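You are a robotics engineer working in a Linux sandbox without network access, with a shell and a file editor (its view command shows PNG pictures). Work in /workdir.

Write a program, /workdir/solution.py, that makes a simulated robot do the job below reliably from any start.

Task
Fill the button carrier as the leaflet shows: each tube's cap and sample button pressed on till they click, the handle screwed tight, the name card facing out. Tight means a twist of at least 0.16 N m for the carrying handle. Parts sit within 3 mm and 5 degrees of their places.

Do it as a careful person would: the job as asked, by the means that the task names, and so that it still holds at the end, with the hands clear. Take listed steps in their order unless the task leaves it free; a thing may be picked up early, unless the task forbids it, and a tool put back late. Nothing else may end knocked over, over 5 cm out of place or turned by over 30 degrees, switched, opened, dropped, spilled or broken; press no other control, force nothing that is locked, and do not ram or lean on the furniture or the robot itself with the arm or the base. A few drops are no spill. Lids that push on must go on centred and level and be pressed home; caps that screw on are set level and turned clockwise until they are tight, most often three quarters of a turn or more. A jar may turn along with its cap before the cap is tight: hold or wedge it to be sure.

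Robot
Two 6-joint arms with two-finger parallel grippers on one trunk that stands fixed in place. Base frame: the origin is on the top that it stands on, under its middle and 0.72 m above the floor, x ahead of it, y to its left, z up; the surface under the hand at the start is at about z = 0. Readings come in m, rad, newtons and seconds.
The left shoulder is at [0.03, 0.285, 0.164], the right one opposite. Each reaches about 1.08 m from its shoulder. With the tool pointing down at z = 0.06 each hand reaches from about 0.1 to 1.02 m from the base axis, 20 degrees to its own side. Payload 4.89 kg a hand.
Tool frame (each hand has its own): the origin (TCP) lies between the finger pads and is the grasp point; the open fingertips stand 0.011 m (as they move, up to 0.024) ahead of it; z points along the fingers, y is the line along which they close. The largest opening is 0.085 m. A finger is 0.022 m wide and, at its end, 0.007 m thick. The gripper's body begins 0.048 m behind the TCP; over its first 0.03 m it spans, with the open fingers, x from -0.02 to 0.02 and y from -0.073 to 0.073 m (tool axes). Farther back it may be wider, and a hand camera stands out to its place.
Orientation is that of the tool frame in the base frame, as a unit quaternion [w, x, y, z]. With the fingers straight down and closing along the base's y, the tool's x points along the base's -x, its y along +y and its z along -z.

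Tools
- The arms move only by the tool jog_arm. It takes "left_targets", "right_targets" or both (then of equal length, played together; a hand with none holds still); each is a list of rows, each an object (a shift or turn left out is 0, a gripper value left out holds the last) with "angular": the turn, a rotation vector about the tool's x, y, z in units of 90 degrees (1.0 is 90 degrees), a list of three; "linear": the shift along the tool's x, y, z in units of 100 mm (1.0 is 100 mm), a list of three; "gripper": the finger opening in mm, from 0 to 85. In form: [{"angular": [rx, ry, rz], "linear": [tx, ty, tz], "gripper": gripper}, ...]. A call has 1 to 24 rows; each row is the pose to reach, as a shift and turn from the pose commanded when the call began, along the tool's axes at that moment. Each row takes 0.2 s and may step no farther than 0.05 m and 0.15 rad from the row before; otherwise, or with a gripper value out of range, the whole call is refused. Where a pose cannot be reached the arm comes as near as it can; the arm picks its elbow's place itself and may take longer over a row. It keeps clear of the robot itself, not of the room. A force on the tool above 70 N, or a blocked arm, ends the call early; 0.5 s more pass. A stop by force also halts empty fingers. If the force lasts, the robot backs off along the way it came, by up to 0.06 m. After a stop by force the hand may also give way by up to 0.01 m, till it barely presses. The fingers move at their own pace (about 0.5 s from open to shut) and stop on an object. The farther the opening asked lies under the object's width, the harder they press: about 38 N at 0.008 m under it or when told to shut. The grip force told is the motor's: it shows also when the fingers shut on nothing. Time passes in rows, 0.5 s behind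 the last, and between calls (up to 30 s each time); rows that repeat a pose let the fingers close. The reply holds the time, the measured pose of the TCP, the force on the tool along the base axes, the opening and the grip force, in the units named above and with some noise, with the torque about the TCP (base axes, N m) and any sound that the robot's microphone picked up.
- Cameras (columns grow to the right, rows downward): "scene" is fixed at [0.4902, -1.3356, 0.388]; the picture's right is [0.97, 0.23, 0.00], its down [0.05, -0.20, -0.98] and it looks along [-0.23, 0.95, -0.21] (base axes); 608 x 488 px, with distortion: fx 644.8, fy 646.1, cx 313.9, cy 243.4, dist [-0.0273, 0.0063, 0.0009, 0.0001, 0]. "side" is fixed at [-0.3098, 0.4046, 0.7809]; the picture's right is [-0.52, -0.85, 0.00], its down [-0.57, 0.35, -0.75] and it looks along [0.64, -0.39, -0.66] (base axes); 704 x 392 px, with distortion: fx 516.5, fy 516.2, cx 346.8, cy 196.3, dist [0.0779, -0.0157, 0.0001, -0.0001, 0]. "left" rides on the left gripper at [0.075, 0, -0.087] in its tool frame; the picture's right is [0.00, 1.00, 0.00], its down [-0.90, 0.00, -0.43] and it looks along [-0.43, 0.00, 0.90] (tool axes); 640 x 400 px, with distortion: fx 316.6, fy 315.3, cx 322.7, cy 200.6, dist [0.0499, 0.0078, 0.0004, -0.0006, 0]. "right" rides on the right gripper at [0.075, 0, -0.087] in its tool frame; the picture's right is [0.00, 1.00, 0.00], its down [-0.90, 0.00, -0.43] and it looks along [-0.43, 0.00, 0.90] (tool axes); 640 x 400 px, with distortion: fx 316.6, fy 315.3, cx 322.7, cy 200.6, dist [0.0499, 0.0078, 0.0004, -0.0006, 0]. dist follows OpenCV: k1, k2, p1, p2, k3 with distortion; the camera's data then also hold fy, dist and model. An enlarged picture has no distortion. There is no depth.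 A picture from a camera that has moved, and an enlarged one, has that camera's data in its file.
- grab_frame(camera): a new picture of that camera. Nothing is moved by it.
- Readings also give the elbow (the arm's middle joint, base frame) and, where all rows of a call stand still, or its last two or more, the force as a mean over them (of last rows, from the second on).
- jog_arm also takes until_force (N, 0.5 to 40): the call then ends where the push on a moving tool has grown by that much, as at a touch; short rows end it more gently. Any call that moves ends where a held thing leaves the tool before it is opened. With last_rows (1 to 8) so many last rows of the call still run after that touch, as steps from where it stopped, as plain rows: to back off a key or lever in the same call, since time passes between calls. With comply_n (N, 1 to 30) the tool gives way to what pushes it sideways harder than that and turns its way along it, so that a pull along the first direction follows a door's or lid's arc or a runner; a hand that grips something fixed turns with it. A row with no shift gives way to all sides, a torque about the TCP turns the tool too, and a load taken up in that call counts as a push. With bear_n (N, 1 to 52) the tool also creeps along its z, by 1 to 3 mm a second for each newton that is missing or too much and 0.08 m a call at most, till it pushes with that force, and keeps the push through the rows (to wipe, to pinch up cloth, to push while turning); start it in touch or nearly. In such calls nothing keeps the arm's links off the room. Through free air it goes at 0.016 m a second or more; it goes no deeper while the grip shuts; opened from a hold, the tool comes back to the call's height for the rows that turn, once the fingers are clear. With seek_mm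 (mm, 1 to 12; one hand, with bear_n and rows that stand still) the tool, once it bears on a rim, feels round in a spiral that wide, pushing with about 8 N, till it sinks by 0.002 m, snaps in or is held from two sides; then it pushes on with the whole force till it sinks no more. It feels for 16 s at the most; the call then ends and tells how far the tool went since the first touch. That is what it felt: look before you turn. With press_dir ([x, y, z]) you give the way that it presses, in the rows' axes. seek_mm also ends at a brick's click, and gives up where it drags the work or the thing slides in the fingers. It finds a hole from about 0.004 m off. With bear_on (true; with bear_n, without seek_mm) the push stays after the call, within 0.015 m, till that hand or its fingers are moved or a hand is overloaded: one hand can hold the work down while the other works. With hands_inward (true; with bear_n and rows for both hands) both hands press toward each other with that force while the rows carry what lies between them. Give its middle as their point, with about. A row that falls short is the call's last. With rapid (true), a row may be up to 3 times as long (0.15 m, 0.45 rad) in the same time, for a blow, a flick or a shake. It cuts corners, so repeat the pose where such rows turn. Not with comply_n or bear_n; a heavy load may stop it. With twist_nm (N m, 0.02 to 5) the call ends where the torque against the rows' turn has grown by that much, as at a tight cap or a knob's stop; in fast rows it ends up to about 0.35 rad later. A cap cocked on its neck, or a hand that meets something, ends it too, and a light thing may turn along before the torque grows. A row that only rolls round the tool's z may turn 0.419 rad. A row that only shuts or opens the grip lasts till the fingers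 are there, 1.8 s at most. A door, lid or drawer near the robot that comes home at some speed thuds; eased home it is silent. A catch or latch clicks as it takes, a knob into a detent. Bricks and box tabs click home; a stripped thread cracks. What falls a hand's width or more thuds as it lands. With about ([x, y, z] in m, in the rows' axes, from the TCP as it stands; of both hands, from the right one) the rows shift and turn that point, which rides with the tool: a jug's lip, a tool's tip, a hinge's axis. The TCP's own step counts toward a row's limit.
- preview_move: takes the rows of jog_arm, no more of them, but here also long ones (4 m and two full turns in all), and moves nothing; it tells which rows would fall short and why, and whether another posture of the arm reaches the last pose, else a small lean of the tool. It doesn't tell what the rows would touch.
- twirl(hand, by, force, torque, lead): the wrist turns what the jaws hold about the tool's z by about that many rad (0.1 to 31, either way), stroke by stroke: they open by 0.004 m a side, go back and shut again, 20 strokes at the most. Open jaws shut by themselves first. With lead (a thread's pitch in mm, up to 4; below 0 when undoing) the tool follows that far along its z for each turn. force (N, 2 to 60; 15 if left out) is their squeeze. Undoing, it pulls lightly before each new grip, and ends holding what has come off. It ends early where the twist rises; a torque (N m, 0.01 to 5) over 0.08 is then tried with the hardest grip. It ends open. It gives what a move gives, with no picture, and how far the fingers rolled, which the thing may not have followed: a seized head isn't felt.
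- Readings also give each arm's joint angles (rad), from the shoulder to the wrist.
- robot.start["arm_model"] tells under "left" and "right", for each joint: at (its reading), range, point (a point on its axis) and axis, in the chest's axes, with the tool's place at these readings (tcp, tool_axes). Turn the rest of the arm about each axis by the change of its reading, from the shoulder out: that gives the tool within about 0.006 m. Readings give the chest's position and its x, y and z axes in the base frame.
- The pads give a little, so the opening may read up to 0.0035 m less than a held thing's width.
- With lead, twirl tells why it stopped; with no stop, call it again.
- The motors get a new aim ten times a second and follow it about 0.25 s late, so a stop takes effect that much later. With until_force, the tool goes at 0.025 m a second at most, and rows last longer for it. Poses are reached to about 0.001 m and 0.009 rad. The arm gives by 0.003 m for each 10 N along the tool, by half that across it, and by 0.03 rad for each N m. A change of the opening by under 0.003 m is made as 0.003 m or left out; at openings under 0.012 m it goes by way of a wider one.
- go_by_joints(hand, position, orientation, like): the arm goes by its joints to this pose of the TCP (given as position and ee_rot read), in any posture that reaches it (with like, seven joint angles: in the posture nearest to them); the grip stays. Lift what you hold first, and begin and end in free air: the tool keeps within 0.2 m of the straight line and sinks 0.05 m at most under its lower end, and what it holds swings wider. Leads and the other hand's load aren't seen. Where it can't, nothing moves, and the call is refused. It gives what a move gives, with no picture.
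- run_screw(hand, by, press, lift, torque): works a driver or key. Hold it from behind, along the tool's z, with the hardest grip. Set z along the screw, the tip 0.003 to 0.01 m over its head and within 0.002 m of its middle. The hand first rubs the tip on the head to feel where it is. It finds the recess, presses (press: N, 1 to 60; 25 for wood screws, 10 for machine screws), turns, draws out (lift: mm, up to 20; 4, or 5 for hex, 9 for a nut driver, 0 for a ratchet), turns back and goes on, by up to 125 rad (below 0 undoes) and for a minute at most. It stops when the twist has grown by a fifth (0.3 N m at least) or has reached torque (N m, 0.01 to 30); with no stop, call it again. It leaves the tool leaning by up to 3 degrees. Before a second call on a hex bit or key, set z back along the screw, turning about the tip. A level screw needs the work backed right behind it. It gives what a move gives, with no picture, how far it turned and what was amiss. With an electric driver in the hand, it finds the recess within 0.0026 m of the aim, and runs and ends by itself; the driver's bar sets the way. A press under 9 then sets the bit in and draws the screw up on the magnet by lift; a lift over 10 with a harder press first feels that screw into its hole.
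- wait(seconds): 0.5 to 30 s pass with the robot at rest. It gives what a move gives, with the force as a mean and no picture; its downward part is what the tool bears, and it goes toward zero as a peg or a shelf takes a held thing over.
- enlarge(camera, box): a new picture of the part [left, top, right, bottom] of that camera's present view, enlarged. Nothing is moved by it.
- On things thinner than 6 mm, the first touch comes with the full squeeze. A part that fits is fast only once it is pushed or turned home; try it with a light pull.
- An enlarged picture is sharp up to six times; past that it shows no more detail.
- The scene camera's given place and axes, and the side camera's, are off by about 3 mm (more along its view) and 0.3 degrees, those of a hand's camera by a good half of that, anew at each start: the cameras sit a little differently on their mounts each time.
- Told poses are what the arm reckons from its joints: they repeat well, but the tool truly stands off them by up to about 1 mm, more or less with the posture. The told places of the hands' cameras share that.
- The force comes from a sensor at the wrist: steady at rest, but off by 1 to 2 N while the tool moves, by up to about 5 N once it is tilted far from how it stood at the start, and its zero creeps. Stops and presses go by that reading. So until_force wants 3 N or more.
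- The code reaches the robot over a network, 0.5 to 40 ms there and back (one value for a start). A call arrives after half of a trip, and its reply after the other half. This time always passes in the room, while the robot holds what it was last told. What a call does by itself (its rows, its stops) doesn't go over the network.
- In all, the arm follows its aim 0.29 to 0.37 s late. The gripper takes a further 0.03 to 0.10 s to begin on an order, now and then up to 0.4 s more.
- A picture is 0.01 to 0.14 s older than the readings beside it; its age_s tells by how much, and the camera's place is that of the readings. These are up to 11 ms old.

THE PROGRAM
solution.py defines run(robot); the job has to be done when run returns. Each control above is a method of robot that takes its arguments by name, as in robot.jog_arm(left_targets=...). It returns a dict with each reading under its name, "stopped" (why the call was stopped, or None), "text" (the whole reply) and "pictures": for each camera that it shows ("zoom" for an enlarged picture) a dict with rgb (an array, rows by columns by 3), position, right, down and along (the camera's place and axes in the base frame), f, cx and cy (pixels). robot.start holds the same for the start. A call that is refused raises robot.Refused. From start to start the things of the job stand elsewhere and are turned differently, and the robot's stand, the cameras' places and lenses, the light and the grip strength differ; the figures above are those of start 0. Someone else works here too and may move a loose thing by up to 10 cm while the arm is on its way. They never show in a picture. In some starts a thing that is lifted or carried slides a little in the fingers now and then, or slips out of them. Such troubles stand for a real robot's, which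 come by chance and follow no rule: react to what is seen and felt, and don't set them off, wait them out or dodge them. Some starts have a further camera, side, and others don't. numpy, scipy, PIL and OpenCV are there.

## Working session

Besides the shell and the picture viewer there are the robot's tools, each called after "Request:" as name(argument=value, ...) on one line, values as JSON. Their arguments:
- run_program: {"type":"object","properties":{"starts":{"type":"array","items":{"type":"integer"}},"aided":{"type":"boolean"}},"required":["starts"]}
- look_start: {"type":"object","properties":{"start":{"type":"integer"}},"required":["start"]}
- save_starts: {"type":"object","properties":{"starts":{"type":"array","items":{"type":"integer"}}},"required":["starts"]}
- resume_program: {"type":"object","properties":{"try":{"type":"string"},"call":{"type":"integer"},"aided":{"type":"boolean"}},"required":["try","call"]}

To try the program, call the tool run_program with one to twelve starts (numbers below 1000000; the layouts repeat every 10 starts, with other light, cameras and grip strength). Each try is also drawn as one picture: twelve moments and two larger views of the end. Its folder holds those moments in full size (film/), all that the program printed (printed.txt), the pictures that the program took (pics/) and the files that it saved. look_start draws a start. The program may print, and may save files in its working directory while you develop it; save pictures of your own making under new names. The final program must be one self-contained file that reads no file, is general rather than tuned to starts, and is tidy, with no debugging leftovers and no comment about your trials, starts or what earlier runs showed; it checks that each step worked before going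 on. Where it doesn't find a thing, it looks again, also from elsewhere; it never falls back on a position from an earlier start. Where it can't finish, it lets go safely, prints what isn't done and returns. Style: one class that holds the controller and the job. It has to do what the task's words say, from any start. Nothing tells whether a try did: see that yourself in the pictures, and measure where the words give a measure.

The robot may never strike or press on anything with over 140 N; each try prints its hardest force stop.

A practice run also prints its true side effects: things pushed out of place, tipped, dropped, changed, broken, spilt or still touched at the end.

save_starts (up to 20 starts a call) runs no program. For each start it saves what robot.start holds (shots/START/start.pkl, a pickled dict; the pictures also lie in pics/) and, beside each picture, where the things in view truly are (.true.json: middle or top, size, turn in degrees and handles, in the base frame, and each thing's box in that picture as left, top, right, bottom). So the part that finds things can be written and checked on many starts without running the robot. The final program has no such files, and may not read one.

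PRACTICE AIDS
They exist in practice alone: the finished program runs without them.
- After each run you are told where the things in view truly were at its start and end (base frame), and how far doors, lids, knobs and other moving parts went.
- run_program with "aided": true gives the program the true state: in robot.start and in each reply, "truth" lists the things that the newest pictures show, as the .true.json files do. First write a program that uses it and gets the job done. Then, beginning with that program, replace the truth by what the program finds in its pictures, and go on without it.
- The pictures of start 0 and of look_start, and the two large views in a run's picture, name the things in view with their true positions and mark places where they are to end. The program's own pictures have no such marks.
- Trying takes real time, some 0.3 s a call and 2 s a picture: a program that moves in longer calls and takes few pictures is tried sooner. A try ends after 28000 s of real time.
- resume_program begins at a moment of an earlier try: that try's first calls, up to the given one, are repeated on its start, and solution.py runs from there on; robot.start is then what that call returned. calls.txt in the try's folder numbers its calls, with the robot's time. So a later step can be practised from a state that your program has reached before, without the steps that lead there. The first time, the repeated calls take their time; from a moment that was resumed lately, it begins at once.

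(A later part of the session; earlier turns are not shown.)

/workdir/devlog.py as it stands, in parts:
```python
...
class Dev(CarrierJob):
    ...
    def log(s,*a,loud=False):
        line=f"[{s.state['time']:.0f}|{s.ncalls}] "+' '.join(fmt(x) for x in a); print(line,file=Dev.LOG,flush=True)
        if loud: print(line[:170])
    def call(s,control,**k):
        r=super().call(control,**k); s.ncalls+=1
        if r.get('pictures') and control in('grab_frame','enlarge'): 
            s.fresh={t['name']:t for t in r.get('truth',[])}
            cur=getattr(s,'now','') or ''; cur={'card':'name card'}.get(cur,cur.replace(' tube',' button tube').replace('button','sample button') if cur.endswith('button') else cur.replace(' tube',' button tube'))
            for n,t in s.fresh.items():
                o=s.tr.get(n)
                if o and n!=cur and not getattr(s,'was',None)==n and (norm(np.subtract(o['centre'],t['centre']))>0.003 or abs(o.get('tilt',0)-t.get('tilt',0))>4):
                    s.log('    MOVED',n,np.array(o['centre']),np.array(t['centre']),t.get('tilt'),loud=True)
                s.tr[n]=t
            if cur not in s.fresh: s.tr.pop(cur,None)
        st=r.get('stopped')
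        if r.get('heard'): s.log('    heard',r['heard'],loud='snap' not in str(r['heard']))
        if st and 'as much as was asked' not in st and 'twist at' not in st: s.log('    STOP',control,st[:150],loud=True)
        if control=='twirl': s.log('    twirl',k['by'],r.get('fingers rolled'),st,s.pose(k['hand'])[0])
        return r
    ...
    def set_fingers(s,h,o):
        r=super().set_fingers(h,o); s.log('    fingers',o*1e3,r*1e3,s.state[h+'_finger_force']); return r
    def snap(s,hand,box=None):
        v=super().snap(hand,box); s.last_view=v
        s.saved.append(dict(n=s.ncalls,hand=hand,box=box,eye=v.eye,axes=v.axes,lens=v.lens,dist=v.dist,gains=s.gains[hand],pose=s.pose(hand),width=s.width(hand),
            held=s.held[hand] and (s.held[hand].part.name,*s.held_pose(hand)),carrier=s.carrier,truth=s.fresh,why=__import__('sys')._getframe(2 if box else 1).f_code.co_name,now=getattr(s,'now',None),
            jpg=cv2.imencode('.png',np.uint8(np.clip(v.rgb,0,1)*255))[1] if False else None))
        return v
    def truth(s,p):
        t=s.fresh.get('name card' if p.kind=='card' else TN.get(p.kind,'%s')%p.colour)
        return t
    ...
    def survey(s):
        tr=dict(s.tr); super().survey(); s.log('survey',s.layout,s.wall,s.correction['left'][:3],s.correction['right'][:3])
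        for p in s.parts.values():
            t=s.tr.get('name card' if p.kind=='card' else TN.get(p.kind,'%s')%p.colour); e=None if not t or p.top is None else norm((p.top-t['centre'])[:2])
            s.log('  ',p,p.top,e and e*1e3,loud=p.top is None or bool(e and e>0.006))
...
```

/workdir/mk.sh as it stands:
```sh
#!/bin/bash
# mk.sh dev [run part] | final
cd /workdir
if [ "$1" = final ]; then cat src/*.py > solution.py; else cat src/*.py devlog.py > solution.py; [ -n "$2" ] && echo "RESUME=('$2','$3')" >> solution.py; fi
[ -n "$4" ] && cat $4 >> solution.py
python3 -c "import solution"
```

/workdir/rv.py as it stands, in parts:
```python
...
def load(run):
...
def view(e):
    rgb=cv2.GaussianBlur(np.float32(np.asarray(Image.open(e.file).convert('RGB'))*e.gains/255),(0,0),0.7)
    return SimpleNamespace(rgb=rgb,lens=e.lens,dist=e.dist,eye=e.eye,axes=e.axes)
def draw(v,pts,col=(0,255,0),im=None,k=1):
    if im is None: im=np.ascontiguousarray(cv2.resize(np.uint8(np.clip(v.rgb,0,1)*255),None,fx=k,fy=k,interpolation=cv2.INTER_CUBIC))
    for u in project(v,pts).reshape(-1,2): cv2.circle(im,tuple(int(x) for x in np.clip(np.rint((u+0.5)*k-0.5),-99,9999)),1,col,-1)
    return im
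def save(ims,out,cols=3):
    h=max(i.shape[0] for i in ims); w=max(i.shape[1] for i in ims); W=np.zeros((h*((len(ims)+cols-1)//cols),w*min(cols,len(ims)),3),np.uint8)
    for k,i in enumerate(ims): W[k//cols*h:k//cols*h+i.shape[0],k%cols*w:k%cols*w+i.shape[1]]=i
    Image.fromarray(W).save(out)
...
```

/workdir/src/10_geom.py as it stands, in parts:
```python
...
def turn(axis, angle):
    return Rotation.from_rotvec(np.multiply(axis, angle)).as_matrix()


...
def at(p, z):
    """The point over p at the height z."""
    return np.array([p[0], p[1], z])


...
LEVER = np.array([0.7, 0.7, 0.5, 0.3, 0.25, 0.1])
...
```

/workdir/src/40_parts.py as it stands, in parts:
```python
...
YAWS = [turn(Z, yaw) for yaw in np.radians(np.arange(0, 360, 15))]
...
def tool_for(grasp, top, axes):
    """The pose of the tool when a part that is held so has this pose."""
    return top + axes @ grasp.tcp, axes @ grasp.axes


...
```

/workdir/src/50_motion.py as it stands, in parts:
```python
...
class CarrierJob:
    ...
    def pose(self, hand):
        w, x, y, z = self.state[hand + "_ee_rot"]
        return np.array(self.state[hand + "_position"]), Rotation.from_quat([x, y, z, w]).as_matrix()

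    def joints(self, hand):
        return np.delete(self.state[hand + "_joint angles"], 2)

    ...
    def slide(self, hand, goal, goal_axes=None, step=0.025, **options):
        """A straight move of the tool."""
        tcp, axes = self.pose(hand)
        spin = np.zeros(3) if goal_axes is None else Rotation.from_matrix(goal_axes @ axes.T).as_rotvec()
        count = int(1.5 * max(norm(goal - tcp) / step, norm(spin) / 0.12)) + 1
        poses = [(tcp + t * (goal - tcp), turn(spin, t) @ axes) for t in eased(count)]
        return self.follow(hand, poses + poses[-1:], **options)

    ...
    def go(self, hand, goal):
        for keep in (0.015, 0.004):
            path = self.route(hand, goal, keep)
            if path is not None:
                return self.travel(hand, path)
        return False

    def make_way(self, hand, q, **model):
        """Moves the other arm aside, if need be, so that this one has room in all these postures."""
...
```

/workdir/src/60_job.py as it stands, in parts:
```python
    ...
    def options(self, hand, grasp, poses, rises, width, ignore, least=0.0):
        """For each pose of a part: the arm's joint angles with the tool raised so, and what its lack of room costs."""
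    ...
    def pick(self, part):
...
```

```bash
cd /workdir && sed -n 272,332p src/60_job.py; cat rv.py; cat lib.py | head -60; cat mont.py; cat dry.py | head -120
```

```text
            below = {"cap": "tube", "button": "cap"}[part.kind]
            top = at(seat, HOLD[below].seated)
            top = fit_round(self.snap_at(hand, top, 0.035), below, top)
            return None if top is None else at(top, seat[2])
        place = fit_carrier(self.snap(hand), self.carrier)
        if place is None:
            return None
        if part.kind == "card" and norm((place - self.carrier) * [1, 1, 0.1]) < 0.004:
            # Little of the carrier shows from here, so the earlier measure keeps half its weight.
            place = (place + self.carrier) / 2
        self.note_carrier(place)
        return self.seat(part)

    # -- setting down

    def lower(self, hand, top, axes, start, force):
        """Lowers the held part from start over a pose till it touches; gives how far its top is still over that pose."""
        tcp, tool = tool_for(self.held[hand], top, axes)
        self.slide(hand, tcp + start * Z, tool, step=0.012, until_force=force)
        if not self.state["stopped"]:
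            self.slide(hand, tcp - 0.006 * Z, tool, step=0.004, until_force=force)
        return self.held_pose(hand)[0][2] - top[2]

    def set_in(self, hand, top, axes):
        """Lowers the held part into its place; where it stops short, it is lifted and tried a little to the side."""
        part = self.held[hand].part
        start, force, inside = ENTRY[part.kind]
        for aside in TRIES:
            over = self.lower(hand, top + turn(Z, self.carrier[2]) @ aside, axes, start, force)
            if over < inside:
                return
            start = over + 0.004
            self.slide(hand, self.pose(hand)[0] + 0.004 * Z)
        self.slide(hand, self.pose(hand)[0] + 0.02 * Z, step=0.012)
        raise RuntimeError(f"the {part.name} doesn't go in")

    def release(self, hand):
        part, pose = self.held[hand].part, self.held_pose(hand)
        self.set_fingers(hand, HOLD[part.kind].loose)
        self.held[hand] = None
        self.note(part, *pose)
        self.slide(hand, self.pose(hand)[0] + LIFT * Z, step=0.015)

    def see_seated(self, hand, part, over=0.0):
        """Checks that a round part stands in its place, and gives the middle of its top."""
        top = self.seat(part) + over * Z
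        view = self.snap_at(hand, top, 0.04)
        seen = fit_round(view, part.kind, top)
        if seen is None:
            raise RuntimeError(f"the {part.name} is not in its place")
        return seen

    def upright_over(self, hand, point, rise, width, ignore):
        """Brings the hand over a point with its fingers straight down, and gives the tool's axes."""
        grasp = SimpleNamespace(tcp=np.zeros(3), axes=DOWN)
        q, cost = self.options(hand, grasp, [(point, axes) for axes in YAWS], (0 * Z, rise * Z), width, ignore)
        best = np.nan_to_num(cost + np.abs(q[-1] - self.joints(hand)) @ LEVER, nan=np.inf, posinf=np.inf).argmin()
        if cost[best] == np.inf or not (self.make_way(hand, q[-1:, best]) and self.go(hand, q[-1, best])):
            raise RuntimeError("the hand has no room over the carrier")
        return YAWS[best] @ DOWN

from lib import *
import pickle,json,glob,os
from PIL import Image
np.set_printoptions(precision=1,suppress=True,linewidth=190)
def load(run):
    d=sorted(glob.glob(f'/workdir/runs/{run}*'))[0]; S=pickle.load(open(d+'/views.pkl','rb'))
    F=[f for f in sorted(glob.glob(d+'/pics/*.png'),key=lambda f:int(os.path.basename(f).split('_')[0])) if not os.path.basename(f).startswith('000')]
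    J=[json.load(open(f[:-4]+'.json')) for f in F]; i=0; out=[]
    for e in S:
        while i<len(F) and not(norm(np.array(J[i]['position'])-e['eye'])<0.008 and abs(J[i]['f']-e['lens'][0,0])<0.01 and norm(np.array(J[i]['along'])-e['axes'][:,2])<0.01): i+=1
        if i==len(F): break
        out.append(SimpleNamespace(**e,file=F[i])); i+=1
    return out
def view(e):
    rgb=cv2.GaussianBlur(np.float32(np.asarray(Image.open(e.file).convert('RGB'))*e.gains/255),(0,0),0.7)
    return SimpleNamespace(rgb=rgb,lens=e.lens,dist=e.dist,eye=e.eye,axes=e.axes)
def draw(v,pts,col=(0,255,0),im=None,k=1):
    if im is None: im=np.ascontiguousarray(cv2.resize(np.uint8(np.clip(v.rgb,0,1)*255),None,fx=k,fy=k,interpolation=cv2.INTER_CUBIC))
    for u in project(v,pts).reshape(-1,2): cv2.circle(im,tuple(int(x) for x in np.clip(np.rint((u+0.5)*k-0.5),-99,9999)),1,col,-1)
    return im
def save(ims,out,cols=3):
    h=max(i.shape[0] for i in ims); w=max(i.shape[1] for i in ims); W=np.zeros((h*((len(ims)+cols-1)//cols),w*min(cols,len(ims)),3),np.uint8)
    for k,i in enumerate(ims): W[k//cols*h:k//cols*h+i.shape[0],k%cols*w:k%cols*w+i.shape[1]]=i
    Image.fromarray(W).save(out)
def crop(im,v,p,r,k=1):
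    u=(project(v,p)*k).astype(int); P=np.pad(im,((r,r),(r,r),(0,0))); u=np.clip(u,0,np.array(im.shape[1::-1])); return P[u[1]:u[1]+2*r,u[0]:u[0]+2*r]
import glob
_src=''.join(open(f).read() for f in sorted(glob.glob('/workdir/src/*.py')))
exec(compile(_src,'all','exec'))
import sys
from PIL import Image, ImageDraw
def mont(files,out,cols=3,scale=1.0):
    ims=[Image.open(f).convert('RGB') for f in files]
    ims=[im.resize((int(im.width*scale),int(im.height*scale)),Image.LANCZOS) if scale!=1 else im for im in ims]
    w=max(i.width for i in ims); h=max(i.height for i in ims)
    rows=(len(ims)+cols-1)//cols
    W=Image.new('RGB',(w*min(cols,len(ims)),h*rows))
    for k,(im,f) in enumerate(zip(ims,files)):
        d=ImageDraw.Draw(im); t=f.split('/')[-1]; d.rectangle([0,0,6*len(t)+4,11],fill=(0,0,0)); d.text((2,0),t,fill=(255,255,0))
        W.paste(im,((k%cols)*w,(k//cols)*h))
    W.save(out)
if __name__=='__main__':
    mont(sys.argv[4:],sys.argv[1],int(sys.argv[2]),float(sys.argv[3]))
from lib import *; from d8 import *
import sys,time
from t7 import views
class Fake(CarrierJob):
    def __init__(s,start):
        class R: pass
        r=R(); r.start=start; super().__init__(r); s.state={k:v for k,v in start.items() if k!='pictures'}; s.rows=0
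    def jog(s,hand,poses,opening=None,**o):
        p,ax=poses[-1]; q=inverse(hand,p,ax)[0]; assert np.isfinite(q).all(),'ik'
        x,y,z,w=Rotation.from_matrix(ax).as_quat(); s.state.update({hand+'_position':p,hand+'_ee_rot':[w,x,y,z],hand+'_joint angles':np.insert(q,2,0),'stopped':None}); s.rows+=len(poses); return True
    def set_fingers(s,hand,o): s.state[hand+'_grip_width']=o if o>0.039 or not getattr(s,'cur',None) else max(o,HOLD[s.cur.kind].width)
    def spot(s,h,p,half): return p.top,p.axes
    def check_hold(s,h): pass
    def check_grip(s,h): pass
    def sight_seat(s,h,p): return s.seat(p)
    def snap(s,h,box=None): return None
def setup(n):
    start=pickle.load(open(f'shots/{n%10 if n%10!=6 else 6}/start.pkl','rb')); j=Fake(start); V,T,D=views(20+n%10)
    j.slide('right',at(j.pose('right')[0],0.36)); miss=list(j.parts.values())
    for k in 'ACDB':
        if k in V: miss=j.take_in(V[k],miss)
    for p in miss:
        j.note(p,at(T[p.colour+' button tube']['centre'],0.1))
    j.floor=0.0; j.read_leaflet([V['A']]); j.search_carrier([V['C']]); j.wall=find_wall(V['D']) if 'D' in V else 0.592
    return j
if __name__=='__main__':
  for n in map(int,sys.argv[1:]):
    j=setup(n); t=time.time(); line=f'{n}:'
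    for p in j.steps():
        try:
            j.cur=p; pl=j.plan(p); line+=f' {p.kind[0]}{pl.hand[0].upper()}{np.degrees(np.arcsin(pl.grasp.axes[2,0])):.0f}/{pl.cost:.1f}'
            h=j.pick(p); top,ax=j.carry(h)
            if p.kind=='card': line+=f' along {pl.grasp.tcp[1]*1e3:.0f} lean {np.degrees(np.arccos(min(ax[2,2],1))):.0f}'
            j.slide(h,*tool_for(j.held[h],top,ax)); j.cur=None; j.release(h); p.placed=True; j.note_carrier(j.carrier)
            if p.kind in('cap','button'): j.upright_over(h,j.seat(p)+0.024*Z,0.04,j.width(h),[q.name for q in j.parts.values() if q.colour==p.colour])
            if p.kind=='handle': j.upright_over(h,j.seat(p),0.055,0.048,[p.name])
        except RuntimeError as e:
            line+=f' !!{e}!!'; pickle.dump({k:v for k,v in vars(j).items() if k not in('robot','cameras')},open(f'fail{n}.pkl','wb')); j.held={h:None for h in HANDS}; p.placed=True; j.note_carrier(j.carrier)
    print(line,f'rows {j.rows} {time.time()-t:.0f}s',flush=True)
```

View /workdir/start0/pics/000_side.png

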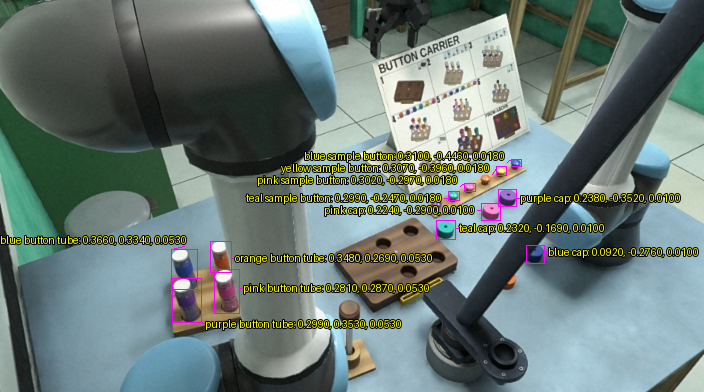

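View /workdir/start0/pics/000_scene.png

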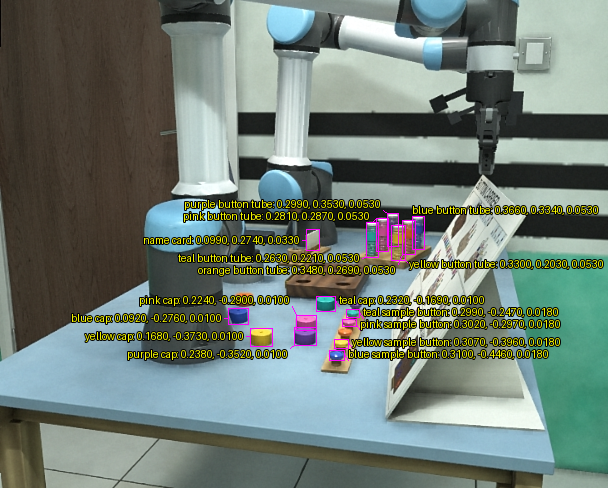

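```bash
cd /workdir && ls runs | tail -22; for d in runs/025* runs/026*; do echo == $d; grep -hE "TROUBLE|STOP|truth \[|heard.*(thud|fell)" $d/log.txt 2>/dev/null | cut -c1-170 | head -14; done
```

```text
022_start32
022_start33
022_start34
022_start35
023_start31
024_start31
025_start40
025_start41
025_start42
025_start43
025_start44
025_start45
025_start46
025_start47
025_start48
025_start49
026_start40
026_start43
026_start44
026_start45
026_start46
026_start47
== runs/025_start40
[205|112]     STOP jog_arm stopped in row 4 (left hand): the held thing left the tool; the commanded pose is now the measured one
[205|112]   TROUBLE the pink cap is not in the fingers
[275|155]   TROUBLE the pink cap doesn't go in
[286|164]   TROUBLE the pink cap is not in its place
[287|166]   TROUBLE the pink cap is not in its place
[288|168]   TROUBLE the pink cap is not in its place
== runs/025_start41
== runs/025_start42
[557|192]   TROUBLE the yellow cap can't be made out
[609|212]   TROUBLE the yellow cap is not to be seen
[640|231]   TROUBLE the yellow cap is not to be seen
[690|249]   TROUBLE the yellow cap is not to be seen
[721|268]   TROUBLE the yellow cap is not to be seen
== runs/025_start43
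[38|21]     STOP jog_arm stopped in row 5 (left hand): the held thing left the tool; the commanded pose is now the measured one
[38|21]   TROUBLE the pink tube is not in the fingers
[92|53]   TROUBLE the pink tube is not to be seen
[118|70]   TROUBLE the pink tube is not to be seen
[141|87]   TROUBLE the pink tube is not to be seen
[165|104]   TROUBLE the pink tube is not to be seen
== runs/025_start44
[316|162]   TROUBLE the yellow cap is not to be seen
[530|236]   TROUBLE the yellow cap is not to be seen
[551|253]   TROUBLE the yellow cap is not to be seen
[581|271]   TROUBLE the yellow cap is not to be seen
[624|292]   TROUBLE the yellow cap is not to be seen
== runs/025_start45
[82|48]     STOP jog_arm stopped in row 8 (left hand): the held thing left the tool; the commanded pose is now the measured one
[82|48]   TROUBLE the teal tube is not in the fingers
[499|269]     heard thud
[499|269]     STOP jog_arm stopped in row 9 (left hand): the held thing left the tool; the commanded pose is now the measured one
[499|269]   TROUBLE the pink button is not in the fingers
[555|288]   TROUBLE the pink button is not to be seen
[592|307]   TROUBLE the pink button is not to be seen
[627|326]   TROUBLE the pink button is not to be seen
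[684|345]   TROUBLE the pink button is not to be seen
== runs/025_start46
[175|94]     STOP jog_arm stopped in row 9 (left hand): the held thing left the tool; the commanded pose is now the measured one
[175|94]   TROUBLE the orange tube is not in the fingers
[212|113]   TROUBLE the orange tube is not to be seen
[281|136]   TROUBLE the orange tube is not to be seen
[345|157]   TROUBLE the orange tube is not to be seen
[379|175]   TROUBLE the orange tube is not to be seen
== runs/025_start47
[157|91]     STOP jog_arm stopped in row 6 (left hand): the held thing left the tool; the commanded pose is now the measured one
[157|91]   TROUBLE the orange tube is not in the fingers
[162|92]     heard thud, thud, thud
[192|111]   TROUBLE the orange tube is not to be seen
[215|128]   TROUBLE the orange tube is not to be seen
[272|151]   TROUBLE the orange tube is not to be seen
[314|171]   TROUBLE the orange tube is not to be seen
== runs/025_start48
[445|180]   TROUBLE the yellow cap is not to be seen
[491|199]   TROUBLE the yellow cap is not to be seen
[522|218]   TROUBLE the yellow cap is not to be seen
[555|237]   TROUBLE the yellow cap is not to be seen
[582|255]   TROUBLE the yellow cap is not to be seen
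== runs/025_start49
== runs/026_start40
[208|111] TROUBLE the purple tube doesn't go in [left (167.2 -24.3 149.0) 0.0285]
[208|112]   truth [(168.0 -27.0 80.0) 2]
[211|114]     heard thud
[214|116]   truth [(188.0 20.0 44.0) 90]
[572|292]     STOP jog_arm stopped in row 14 (left hand): the held thing left the tool; the commanded pose is now the measured one
[572|292] TROUBLE the yellow button is not in the fingers [left (324.4 -25.2 112.4) 0.0155]
[572|293]   truth [(323.0 -26.0 -11.0) 0]
[580|297]   truth [(306.0 -23.0 -9.0) 0]
[689|350]     heard thud, thud
[920|402]     STOP jog_arm stopped in row 13 (right hand): the held thing left the tool; the commanded pose is now the measured one
[920|402] TROUBLE the card is not in the fingers [right (147.7 255.7 68.5) 0]
[920|403]   truth [(162.0 258.0 1.0) 90]
[931|408]   truth [(162.0 258.0 1.0) 90]
== runs/026_start43
[67|34]     STOP jog_arm stopped in row 22 (left hand): the held thing left the tool; the commanded pose is now the measured one
[67|34] TROUBLE the yellow tube is not in the fingers [left (314.2 -2.3 139.6) 0.0224]
[67|35]   truth [(313.0 -4.0 48.0) 0]
[74|39]   truth [(313.0 -3.0 48.0) 0]
[652|312]     heard thud
[652|312]     STOP jog_arm stopped in row 14 (right hand): the held thing left the tool; the commanded pose is now the measured one
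[652|312] TROUBLE the purple button is not in the fingers [right (92.4 -65.5 137.4) 0.0156]
== runs/026_start44
[375|194] TROUBLE the blue cap doesn't click [left (117.0 143.4 175.4) 0.0357]
[375|195]   truth [(116.0 141.0 106.0) 17]
[382|199]   truth [(116.0 141.0 106.0) 17]
[544|281]     STOP jog_arm stopped in row 22 (left hand): the held thing left the tool; the commanded pose is now the measured one
[544|281] TROUBLE the yellow button is not in the fingers [left (317.7 -47.5 40.3) 0.0156]
[544|282]   truth [(314.0 -58.0 2.0) 1]
[551|286]   truth [(299.0 -50.0 -11.0) 0]
[848|379] TROUBLE the card can't be made out [left (157.9 75.4 215.5) 0.0315]
[848|380]   truth [(-25.0 281.0 33.0) 0]
[857|384]   truth [(-25.0 281.0 33.0) 0]
== runs/026_start45
[698|330]     STOP jog_arm stopped in row 7 (left hand): the held thing left the tool; the commanded pose is now the measured one
[698|330] TROUBLE the blue button is not in the fingers [left (167.4 41.9 179.4) 0.0156]
[698|331]   truth [(154.0 164.0 21.0) 98]
[704|335]   truth [(175.0 148.0 7.0) 180]
== runs/026_start46
[804|392]     STOP jog_arm stopped in row 7 (right hand): the held thing left the tool; the commanded pose is now the measured one
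[804|392] TROUBLE the handle is not in the fingers [right (49.2 113.6 190.5) 0.0245]
== runs/026_start47
[740|366]     heard thud
[740|366]     STOP jog_arm stopped in row 7 (left hand): the held thing left the tool; the commanded pose is now the measured one
[740|366] TROUBLE the orange button is not in the fingers [left (150.2 -116.5 158.9) 0.0168]
[809|399] TROUBLE the handle is not in its place [right (210.2 24.3 214.9) 0.0317]
[909|454] TROUBLE the card doesn't go in [right (128.5 25.0 99.3) 0.0019]
[909|455]   truth [(126.0 29.0 67.0) 5]
[915|459]   truth [(127.0 27.0 40.0) 9]
```

```bash
cd /workdir && cp x.py x_harness.py && cat > x.py <<'EOF'
def run(robot):
    j=Dev(robot); key=int(round(robot.start['left_position'][0]*1e4))
    try:
        j.survey()
        import json
        cnt=int(open('/workdir/cnt').read()) if os.path.exists('/workdir/cnt') else 0
        SETS=[[(0,2),(0,10),(0,25),(15,25)],[(30,8),(45,8),(30,25),(45,25)],[(60,25),(80,25),(45,100),(80,100)]]
        sel=SETS[EXP[key] if key in EXP else key%3]
        for k,(c,(tilt,h)) in enumerate(zip(('blue','yellow','pink','teal'),sel)):
            p=j.parts['button',c]; j.now=p.name
            j.low_way=lambda *a: None
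            hand=j.pick(p)
            spot=np.array([0.37,-0.04+0.0*k,0.013+h/1000])+[0.05*(k%2),0.06*(k//2),0]
            g=j.held[hand]
            poses=[(spot,ax@turn(g.axes[:,1],s*np.radians(tilt))) for ax in YAWS for s in (1,-1)]
            q,cost=j.options(hand,g,poses,(0*Z,0.03*Z),0.04,[],-0.002)
            b=np.nan_to_num(cost+np.abs(q[-1]-j.joints(hand))@LEVER,nan=np.inf,posinf=np.inf).argmin()
            if cost[b]==np.inf: j.log('no room',tilt,h,loud=True); j.set_fingers(hand,0.04); j.held[hand]=None; continue
            j.make_way(hand,q[-1:,b]); ok=j.go(hand,q[-1,b]); j.slide(hand,*tool_for(g,*poses[b]))
            j.snap(hand); t0=j.truth(p)
            j.set_fingers(hand,0.05); j.held[hand]=None; out=[]
            for w in (0,1,3):
                if w: j.call('wait',seconds=w)
                j.snap(hand); t=j.truth(p); out.append(t and (np.array(t['centre']),t['tilt']))
            j.slide(hand,j.pose(hand)[0]+0.12*Z); j.snap(hand); t=j.truth(p); out.append(t and (np.array(t['centre']),t['tilt']))
            j.log('DROP',tilt,h,t0 and (np.array(t0['centre']),t0['tilt']),'->',loud=True); j.log(out,loud=True)
    finally: pickle.dump(j.saved,open('views.pkl','wb'))
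EXP={}
EOF
sed -i "s/s.log('    MOVED',n,np.array(o\['centre'\]),np.array(t\['centre'\]),t.get('tilt'),loud=True)/s.log('    MOVED',n,np.array(o['centre']),np.array(t['centre']),t.get('tilt'),loud=t['centre'][2]>0.001)/" devlog.py
python3 - <<'EOF'
import pickle,glob
for n in (0,1,2,3,5):
    s=pickle.load(open(f'/workdir/shots/{n}/start.pkl','rb')); k=int(round(s['left_position'][0]*1e4)); print(n,k,k%3)
EOF
./mk.sh dev "" "" x.py
```

```text
0 5325 0
1 5483 2
2 6007 1
3 5466 0
5 5840 2
```

Request:
run_program(starts=[0,1,2], aided=true)

```text
start 0: the program ran to its end; ended at 154 s after 91 calls; force stops 0; side effects: none; picture: runs/027_start0/film.png
truly, at the start (base frame, m): pink button tube middle [0.281, 0.287, 0.053], turned -105.0 degrees; yellow button tube middle [0.33, 0.203, 0.053], turned -105.0 degrees; teal button tube middle [0.263, 0.221, 0.053], turned -105.0 degrees; blue button tube middle [0.366, 0.334, 0.053], turned -105.0 degrees; purple button tube middle [0.299, 0.353, 0.053], turned -105.0 degrees; orange button tube middle [0.348, 0.269, 0.053], turned -105.0 degrees; name card middle [0.099, 0.274, 0.033], turned -98.0 degrees; pink cap middle [0.224, -0.29, 0.01], turned 165.0 degrees; pink sample button middle [0.302, -0.297, 0.018], turned -177.0 degrees; yellow cap middle [0.168, -0.373, 0.01], turned -160.0 degrees; yellow sample button middle [0.307, -0.396, 0.018], turned -177.0 degrees; teal cap middle [0.232, -0.169, 0.01], turned -173.0 degrees; teal sample button middle [0.299, -0.247, 0.018], turned -177.0 degrees; blue cap middle [0.092, -0.276, 0.01], turned 170.0 degrees; blue sample button middle [0.31, -0.446, 0.018], turned -177.0 degrees; purple cap middle [0.238, -0.352, 0.01], turned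 -180.0 degrees
truly, at the end (base frame, m): pink button tube middle [0.281, 0.287, 0.053], turned -105.0 degrees; yellow button tube middle [0.33, 0.203, 0.053], turned -105.0 degrees; teal button tube middle [0.263, 0.221, 0.053], turned -105.0 degrees; blue button tube middle [0.366, 0.334, 0.053], turned -105.0 degrees; purple button tube middle [0.299, 0.353, 0.053], turned -105.0 degrees; orange button tube middle [0.348, 0.269, 0.053], turned -105.0 degrees; name card middle [0.099, 0.274, 0.033], turned -98.0 degrees; pink cap middle [0.224, -0.29, 0.01], turned 165.0 degrees; pink sample button middle [0.37, 0.021, 0.007], turned -144.0 degrees; yellow cap middle [0.168, -0.373, 0.01], turned -160.0 degrees; yellow sample button middle [0.42, -0.04, 0.007], turned -149.0 degrees; teal cap middle [0.232, -0.169, 0.01], turned -173.0 degrees; teal sample button middle [0.385, 0.045, 0.007], turned -86.0 degrees; blue cap middle [0.092, -0.276, 0.01], turned 170.0 degrees; blue sample button middle [0.369, -0.039, 0.007], turned -101.0 degrees; purple cap middle [0.238, -0.352, 0.01], turned -180.0 degrees
[55|33] DROP 0 2 [(369.0 -39.0 9.0) 0] ->
[55|33] [[(369.0 -39.0 7.0) 0] [(369.0 -39.0 7.0) 0] [(369.0 -39.0 7.0) 0] [(369.0 -39.0 7.0) 0]]
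[100|55] DROP 0 10 [(420.0 -40.0 16.0) 1] ->
[100|55] [[(420.0 -40.0 7.0) 0] [(420.0 -40.0 7.0) 0] [(420.0 -40.0 7.0) 0] [(420.0 -40.0 7.0) 0]]
[127|73] DROP 0 25 [(370.0 21.0 32.0) 0] ->
[127|73] [[(370.0 21.0 7.0) 0] [(370.0 21.0 7.0) 0] [(370.0 21.0 7.0) 0] [(370.0 21.0 7.0) 0]]
[154|91] DROP 15 25 [(418.0 21.0 32.0) 15] ->
[154|91] [[(385.0 45.0 7.0) 180] [(385.0 45.0 7.0) 180] [(385.0 45.0 7.0) 180] [(385.0 45.0 7.0) 180]]

start 1: the program ran to its end; ended at 131 s after 78 calls; force stops 0; side effects: tubes blue button on the floor; tubes blue button does not stay where it was left; picture: runs/027_start1/film.png
truly, at the start (base frame, m): pink button tube middle [0.266, 0.218, 0.053], turned -81.0 degrees; yellow button tube middle [0.346, 0.162, 0.053], turned -81.0 degrees; teal button tube middle [0.277, 0.15, 0.053], turned -81.0 degrees; blue button tube middle [0.324, 0.296, 0.053], turned -81.0 degrees; purple button tube middle [0.255, 0.285, 0.053], turned -81.0 degrees; orange button tube middle [0.335, 0.229, 0.053], turned -81.0 degrees; name card middle [0.04, 0.277, 0.033], turned -75.0 degrees; pink cap middle [0.216, -0.307, 0.01], turned 176.0 degrees; pink sample button middle [0.3, -0.306, 0.018], turned 176.0 degrees; yellow cap middle [0.075, -0.297, 0.01], turned -160.0 degrees; yellow sample button middle [0.293, -0.406, 0.018], turned 176.0 degrees; teal cap middle [0.219, -0.229, 0.01], turned -179.0 degrees; teal sample button middle [0.303, -0.256, 0.018], turned 176.0 degrees; blue cap middle [0.08, -0.195, 0.01], turned 154.0 degrees; blue sample button middle [0.29, -0.456, 0.018], turned 176.0 degrees; purple cap middle [0.21, -0.413, 0.01], turned 153.0 degrees
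truly, at the end (base frame, m): pink button tube middle [0.266, 0.218, 0.053], turned -81.0 degrees; yellow button tube middle [0.346, 0.162, 0.053], turned -81.0 degrees; teal button tube middle [0.277, 0.15, 0.053], turned -81.0 degrees; blue button tube middle [0.324, 0.296, 0.053], turned -81.0 degrees; purple button tube middle [0.255, 0.285, 0.053], turned -81.0 degrees; orange button tube middle [0.335, 0.229, 0.053], turned -81.0 degrees; name card middle [0.04, 0.277, 0.033], turned -75.0 degrees; pink cap middle [0.216, -0.307, 0.01], turned 176.0 degrees; pink sample button middle [0.297, 0.091, 0.007], turned -73.0 degrees; yellow cap middle [0.075, -0.297, 0.01], turned -160.0 degrees; yellow sample button middle [0.289, -0.431, 0.012], turned 128.0 degrees; teal cap middle [0.219, -0.229, 0.01], turned -179.0 degrees; teal sample button middle [0.277, -0.074, 0.036], turned -159.0 degrees; blue cap middle [0.08, -0.195, 0.01], turned 154.0 degrees; blue sample button middle [1.358, 0.469, -6.073], turned 0.0 degrees; purple cap middle [0.21, -0.413, 0.01], turned 153.0 degrees
[40|21]     heard thud
[40|21]     STOP jog_arm stopped in row 17 (right hand): the held thing left the tool; the commanded pose is now the measured one
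[43|22]     heard thud, thud
[52|31] DROP 60 25 [(1.36 0.47 -0.75) 17] ->
[52|31] [[(1.36 0.47 -0.83) 17] [(1.36 0.47 -0.92) 17] [(1.36 0.47 -1.14) 17] [(1.36 0.47 -1.29) 17]]
[78|41] no room 80 25
[82|44]     MOVED yellow sample button (293.0 -406.0 18.0) (289.0 -431.0 12.0) 180
[94|52]     heard thud
[102|59] DROP 45 100 [(368.0 24.0 108.0) 45] ->
[102|59] [[(297.0 91.0 7.0) 180] [(297.0 91.0 7.0) 180] [(297.0 91.0 7.0) 180] [(297.0 91.0 7.0) 180]]
[120|68]     heard thud
[120|68]     STOP jog_arm stopped in row 4 (left hand): the held thing left the tool; the commanded pose is now the measured one
[131|78] DROP 80 100 [(277.0 -74.0 36.0) 32] ->
[131|78] [[(277.0 -74.0 36.0) 32] [(277.0 -74.0 36.0) 32] [(277.0 -74.0 36.0) 32] [(277.0 -74.0 36.0) 32]]

start 2: the program ran to its end; ended at 130 s after 86 calls; force stops 0; side effects: tubes pink button does not stay where it was left; tubes yellow button does not stay where it was left; picture: runs/027_start2/film.png
truly, at the start (base frame, m): pink button tube middle [0.331, 0.257, 0.053], turned -64.0 degrees; yellow button tube middle [0.424, 0.227, 0.053], turned -64.0 degrees; teal button tube middle [0.361, 0.196, 0.053], turned -64.0 degrees; blue button tube middle [0.363, 0.349, 0.053], turned -64.0 degrees; purple button tube middle [0.301, 0.318, 0.053], turned -64.0 degrees; orange button tube middle [0.393, 0.288, 0.053], turned -64.0 degrees; name card middle [0.044, 0.242, 0.033], turned -97.0 degrees; pink cap middle [0.221, -0.299, 0.01], turned -175.0 degrees; pink sample button middle [0.33, -0.227, 0.018], turned -176.0 degrees; yellow cap middle [0.07, -0.309, 0.01], turned 158.0 degrees; yellow sample button middle [0.337, -0.326, 0.018], turned -176.0 degrees; teal cap middle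 [0.094, -0.201, 0.01], turned -143.0 degrees; teal sample button middle [0.326, -0.177, 0.018], turned -176.0 degrees; blue cap middle [0.241, -0.239, 0.01], turned -167.0 degrees; blue sample button middle [0.34, -0.376, 0.018], turned -176.0 degrees; purple cap middle [0.139, -0.303, 0.01], turned 176.0 degrees
truly, at the end (base frame, m): 
[49|30] DROP 30 8 [(369.0 -38.0 16.0) 30] ->
[49|30] [[(368.0 -36.0 -12.0) 0] [(365.0 -33.0 -9.0) 0] [(359.0 -26.0 -11.0) 0] [(355.0 -22.0 -9.0) 0]]
[78|49] DROP 45 8 [(423.0 -44.0 17.0) 45] ->
[78|49] [[(421.0 -44.0 -9.0) 0] [(418.0 -47.0 -10.0) 0] [(411.0 -53.0 -11.0) 0] [(407.0 -56.0 -11.0) 0]]
[105|68] DROP 30 25 [(369.0 23.0 33.0) 30] ->
[105|68] [[(368.0 26.0 -11.0) 0] [(365.0 27.0 -11.0) 0] [(356.0 28.0 -12.0) 0] [(350.0 28.0 -11.0) 0]]
[130|86] DROP 45 25 [(422.0 24.0 34.0) 45] ->
[130|86] [None None None None]
```

```bash
cd /workdir && cat > t34.py <<'EOF'
from rv import *
ims=[]
for run in ('026_start40','026_start44','026_start47'):
    L=[e for e in load(run) if e.why=='check_hold']
    seen={}
    for e in L:
        k=e.held[0].split()[-1]
        if seen.get(k,0)<1 : 
            seen[k]=seen.get(k,0)+1; ims.append(cv2.resize(draw(view(e),np.zeros((1,3))+9),(400,250)))
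save(ims[:12],'v/a.png',4)
EOF
python3 t34.py
cat > t35.py <<'EOF'
from rv import *
ims=[]
for run in ('026_start40','026_start43','026_start44','026_start45'):
    L=[e for e in load(run) if e.why=='_fit' and e.box]
    print(run,[(e.n,e.now) for e in L])
    ims+=[cv2.resize(draw(view(e),np.zeros((1,3))+9),(400,250)) for e in L]
save(ims[:20],'v/b.png',4)
EOF
python3 t35.py
```

```text
026_start40 [(118, 'purple tube'), (120, 'purple tube'), (124, 'purple tube'), (412, 'card'), (415, 'card'), (418, 'card')]
026_start43 [(41, 'yellow tube'), (44, 'yellow tube'), (48, 'yellow tube'), (319, 'purple button'), (322, 'purple button'), (325, 'purple button')]
026_start44 [(201, 'blue cap'), (204, 'blue cap'), (206, 'blue cap'), (387, 'card'), (390, 'card'), (392, 'card')]
026_start45 [(337, 'blue button'), (339, 'blue button'), (343, 'blue button')]
```

View /workdir/v/a.png

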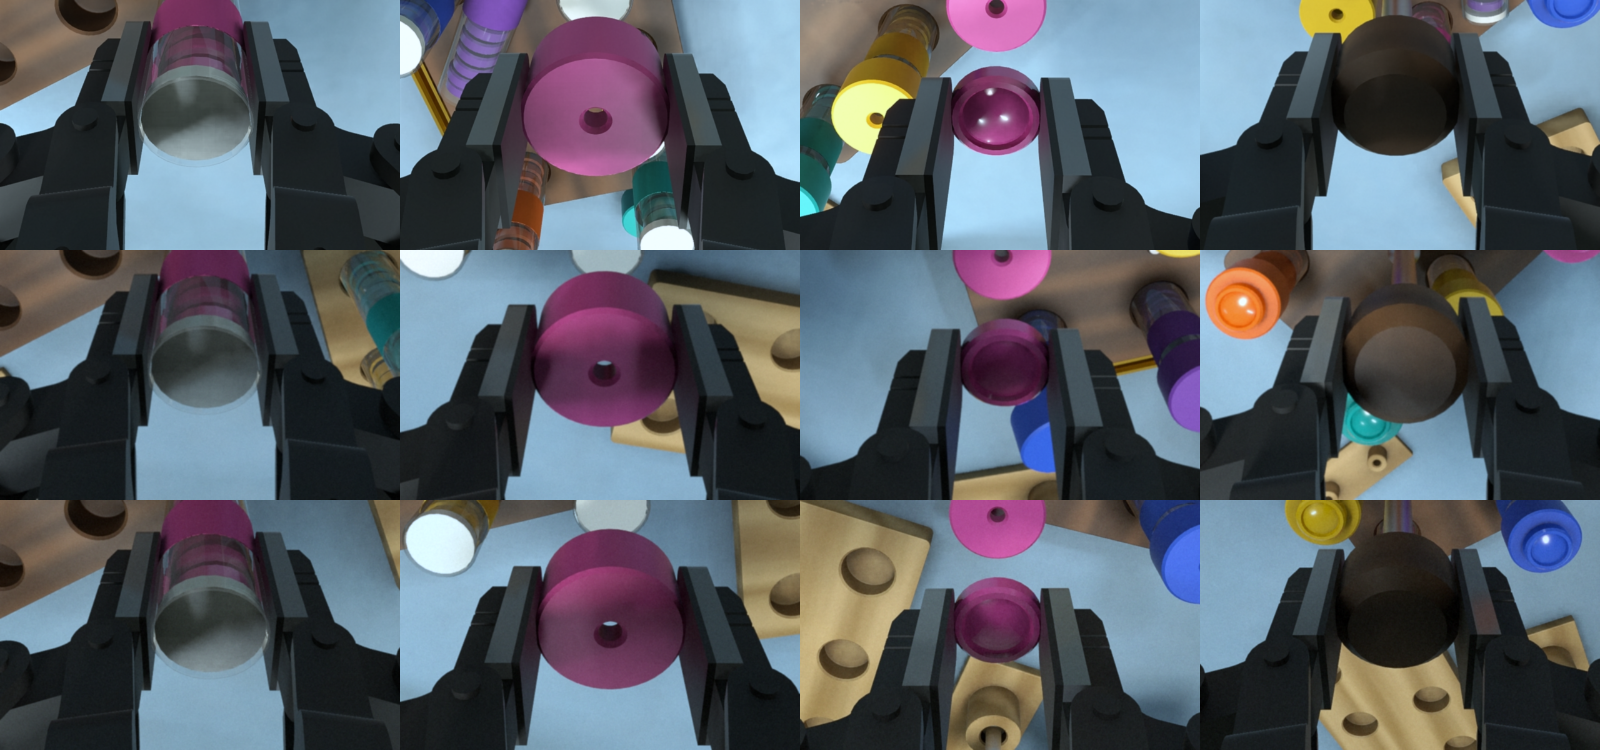

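View /workdir/v/b.png

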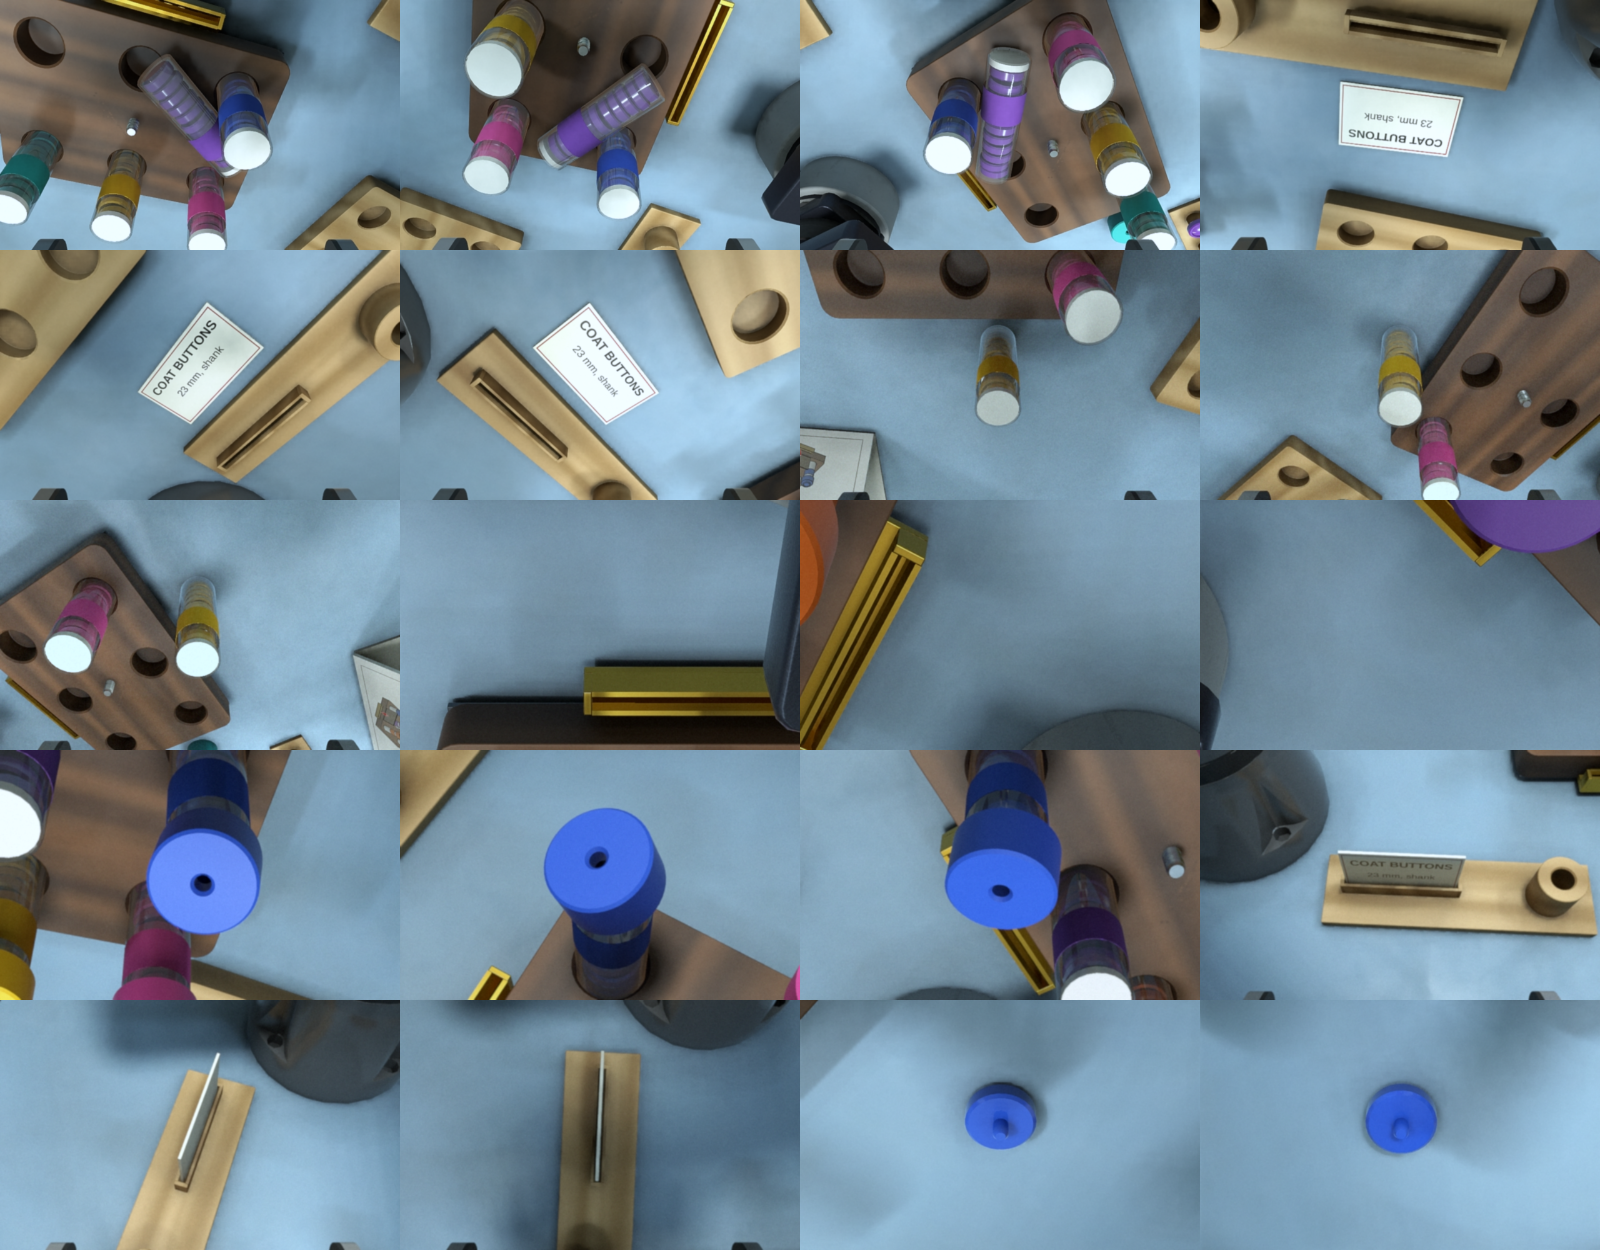

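```bash
cd /workdir && cat > x.py <<'EOF'
def run(robot):
    j=Dev(robot)
    try:
        j.survey()
        key=int(round(robot.start['left_position'][0]*1e4)); n=0
        n=len(glob.glob('/workdir/cnt_*')); open(f'/workdir/cnt_{n}','w')
        j.log('KEY',key,n,j.parts['card',None].top,loud=True)
        x=j.parts['tube','pink'].top[0]; n={281:0,266:1}.get(int(round(x*1e3)),None)
        n=0 if abs(x-0.281)<0.004 else 1 if abs(x-0.266)<0.004 else 2
        SETS=[[('t',12,0.5,0),('t',30,0.5,0),('t',0,4,0.05),('t',0,4,0.11)],
              [('c',30,8,0),('c',45,20,0),('c',60,4,0),('c',0,90,0)],
              [('t',0,60,0),('t',0,110,0),('t',60,25,0),('t',0,15,0.05)]]
        for k,(c,(surf,tilt,h,speed)) in enumerate(zip(('blue','yellow','pink','teal'),SETS[n])):
            p=j.parts['button',c]; j.now=p.name
            j.low_way=lambda *a: None
            hand=j.pick(p)
            if surf=='t': spot=np.array([0.36,-0.04,0.013+h/1000])+[0.05*(k%2),0.07*(k//2),0]
            else: spot=at(j.carrier,0.043+h/1000)+turn(Z,j.carrier[2])@[0,(-0.07,-0.03,0.03,0.07)[k],0]
            if tilt>=30: spot[2]-=0.0012
            g=j.held[hand]
            poses=[(spot,ax@turn(g.axes[:,1],s*np.radians(tilt))) for ax in YAWS for s in (1,-1)]
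            q,cost=j.options(hand,g,poses,(0*Z,0.03*Z),0.04,['carrier'],-0.006)
            b=np.nan_to_num(cost+np.abs(q[-1]-j.joints(hand))@LEVER,nan=np.inf,posinf=np.inf).argmin()
            if cost[b]==np.inf: j.log('no room',tilt,h,loud=True); j.set_fingers(hand,0.04); j.held[hand]=None; continue
            j.make_way(hand,q[-1:,b]); ok=j.go(hand,q[-1,b]); j.slide(hand,*tool_for(g,*poses[b]),step=0.006,until_force=4)
            j.snap(hand); t0=j.truth(p)
            if speed:
                d=np.array([0.1*speed*0.2*10,0,0])*10*0.1
                rows=[{'linear':[10*speed*0.2*(i+1),0,0],'gripper':16 if i<1 else 60} for i in range(6)]
                j.call('jog_arm',**{hand+'_targets':rows})
            j.set_fingers(hand,0.05); j.held[hand]=None; out=[]
            for w in (0,2):
                if w: j.call('wait',seconds=w)
                j.snap(hand); t=j.truth(p); out.append(t and (np.array(t['centre']),t['tilt']))
            j.slide(hand,j.pose(hand)[0]+0.12*Z); j.snap(hand); t=j.truth(p); out.append(t and (np.array(t['centre']),t['tilt']))
            j.log('DROP',surf,tilt,h,speed,t0 and (np.array(t0['centre']),t0['tilt']),'->',out,loud=True)
    finally: pickle.dump(j.saved,open('views.pkl','wb'))
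EOF
sed -i '/cnt_/d; /KEY/d' x.py; ./mk.sh dev "" "" x.py
```

```text
(no output)
```

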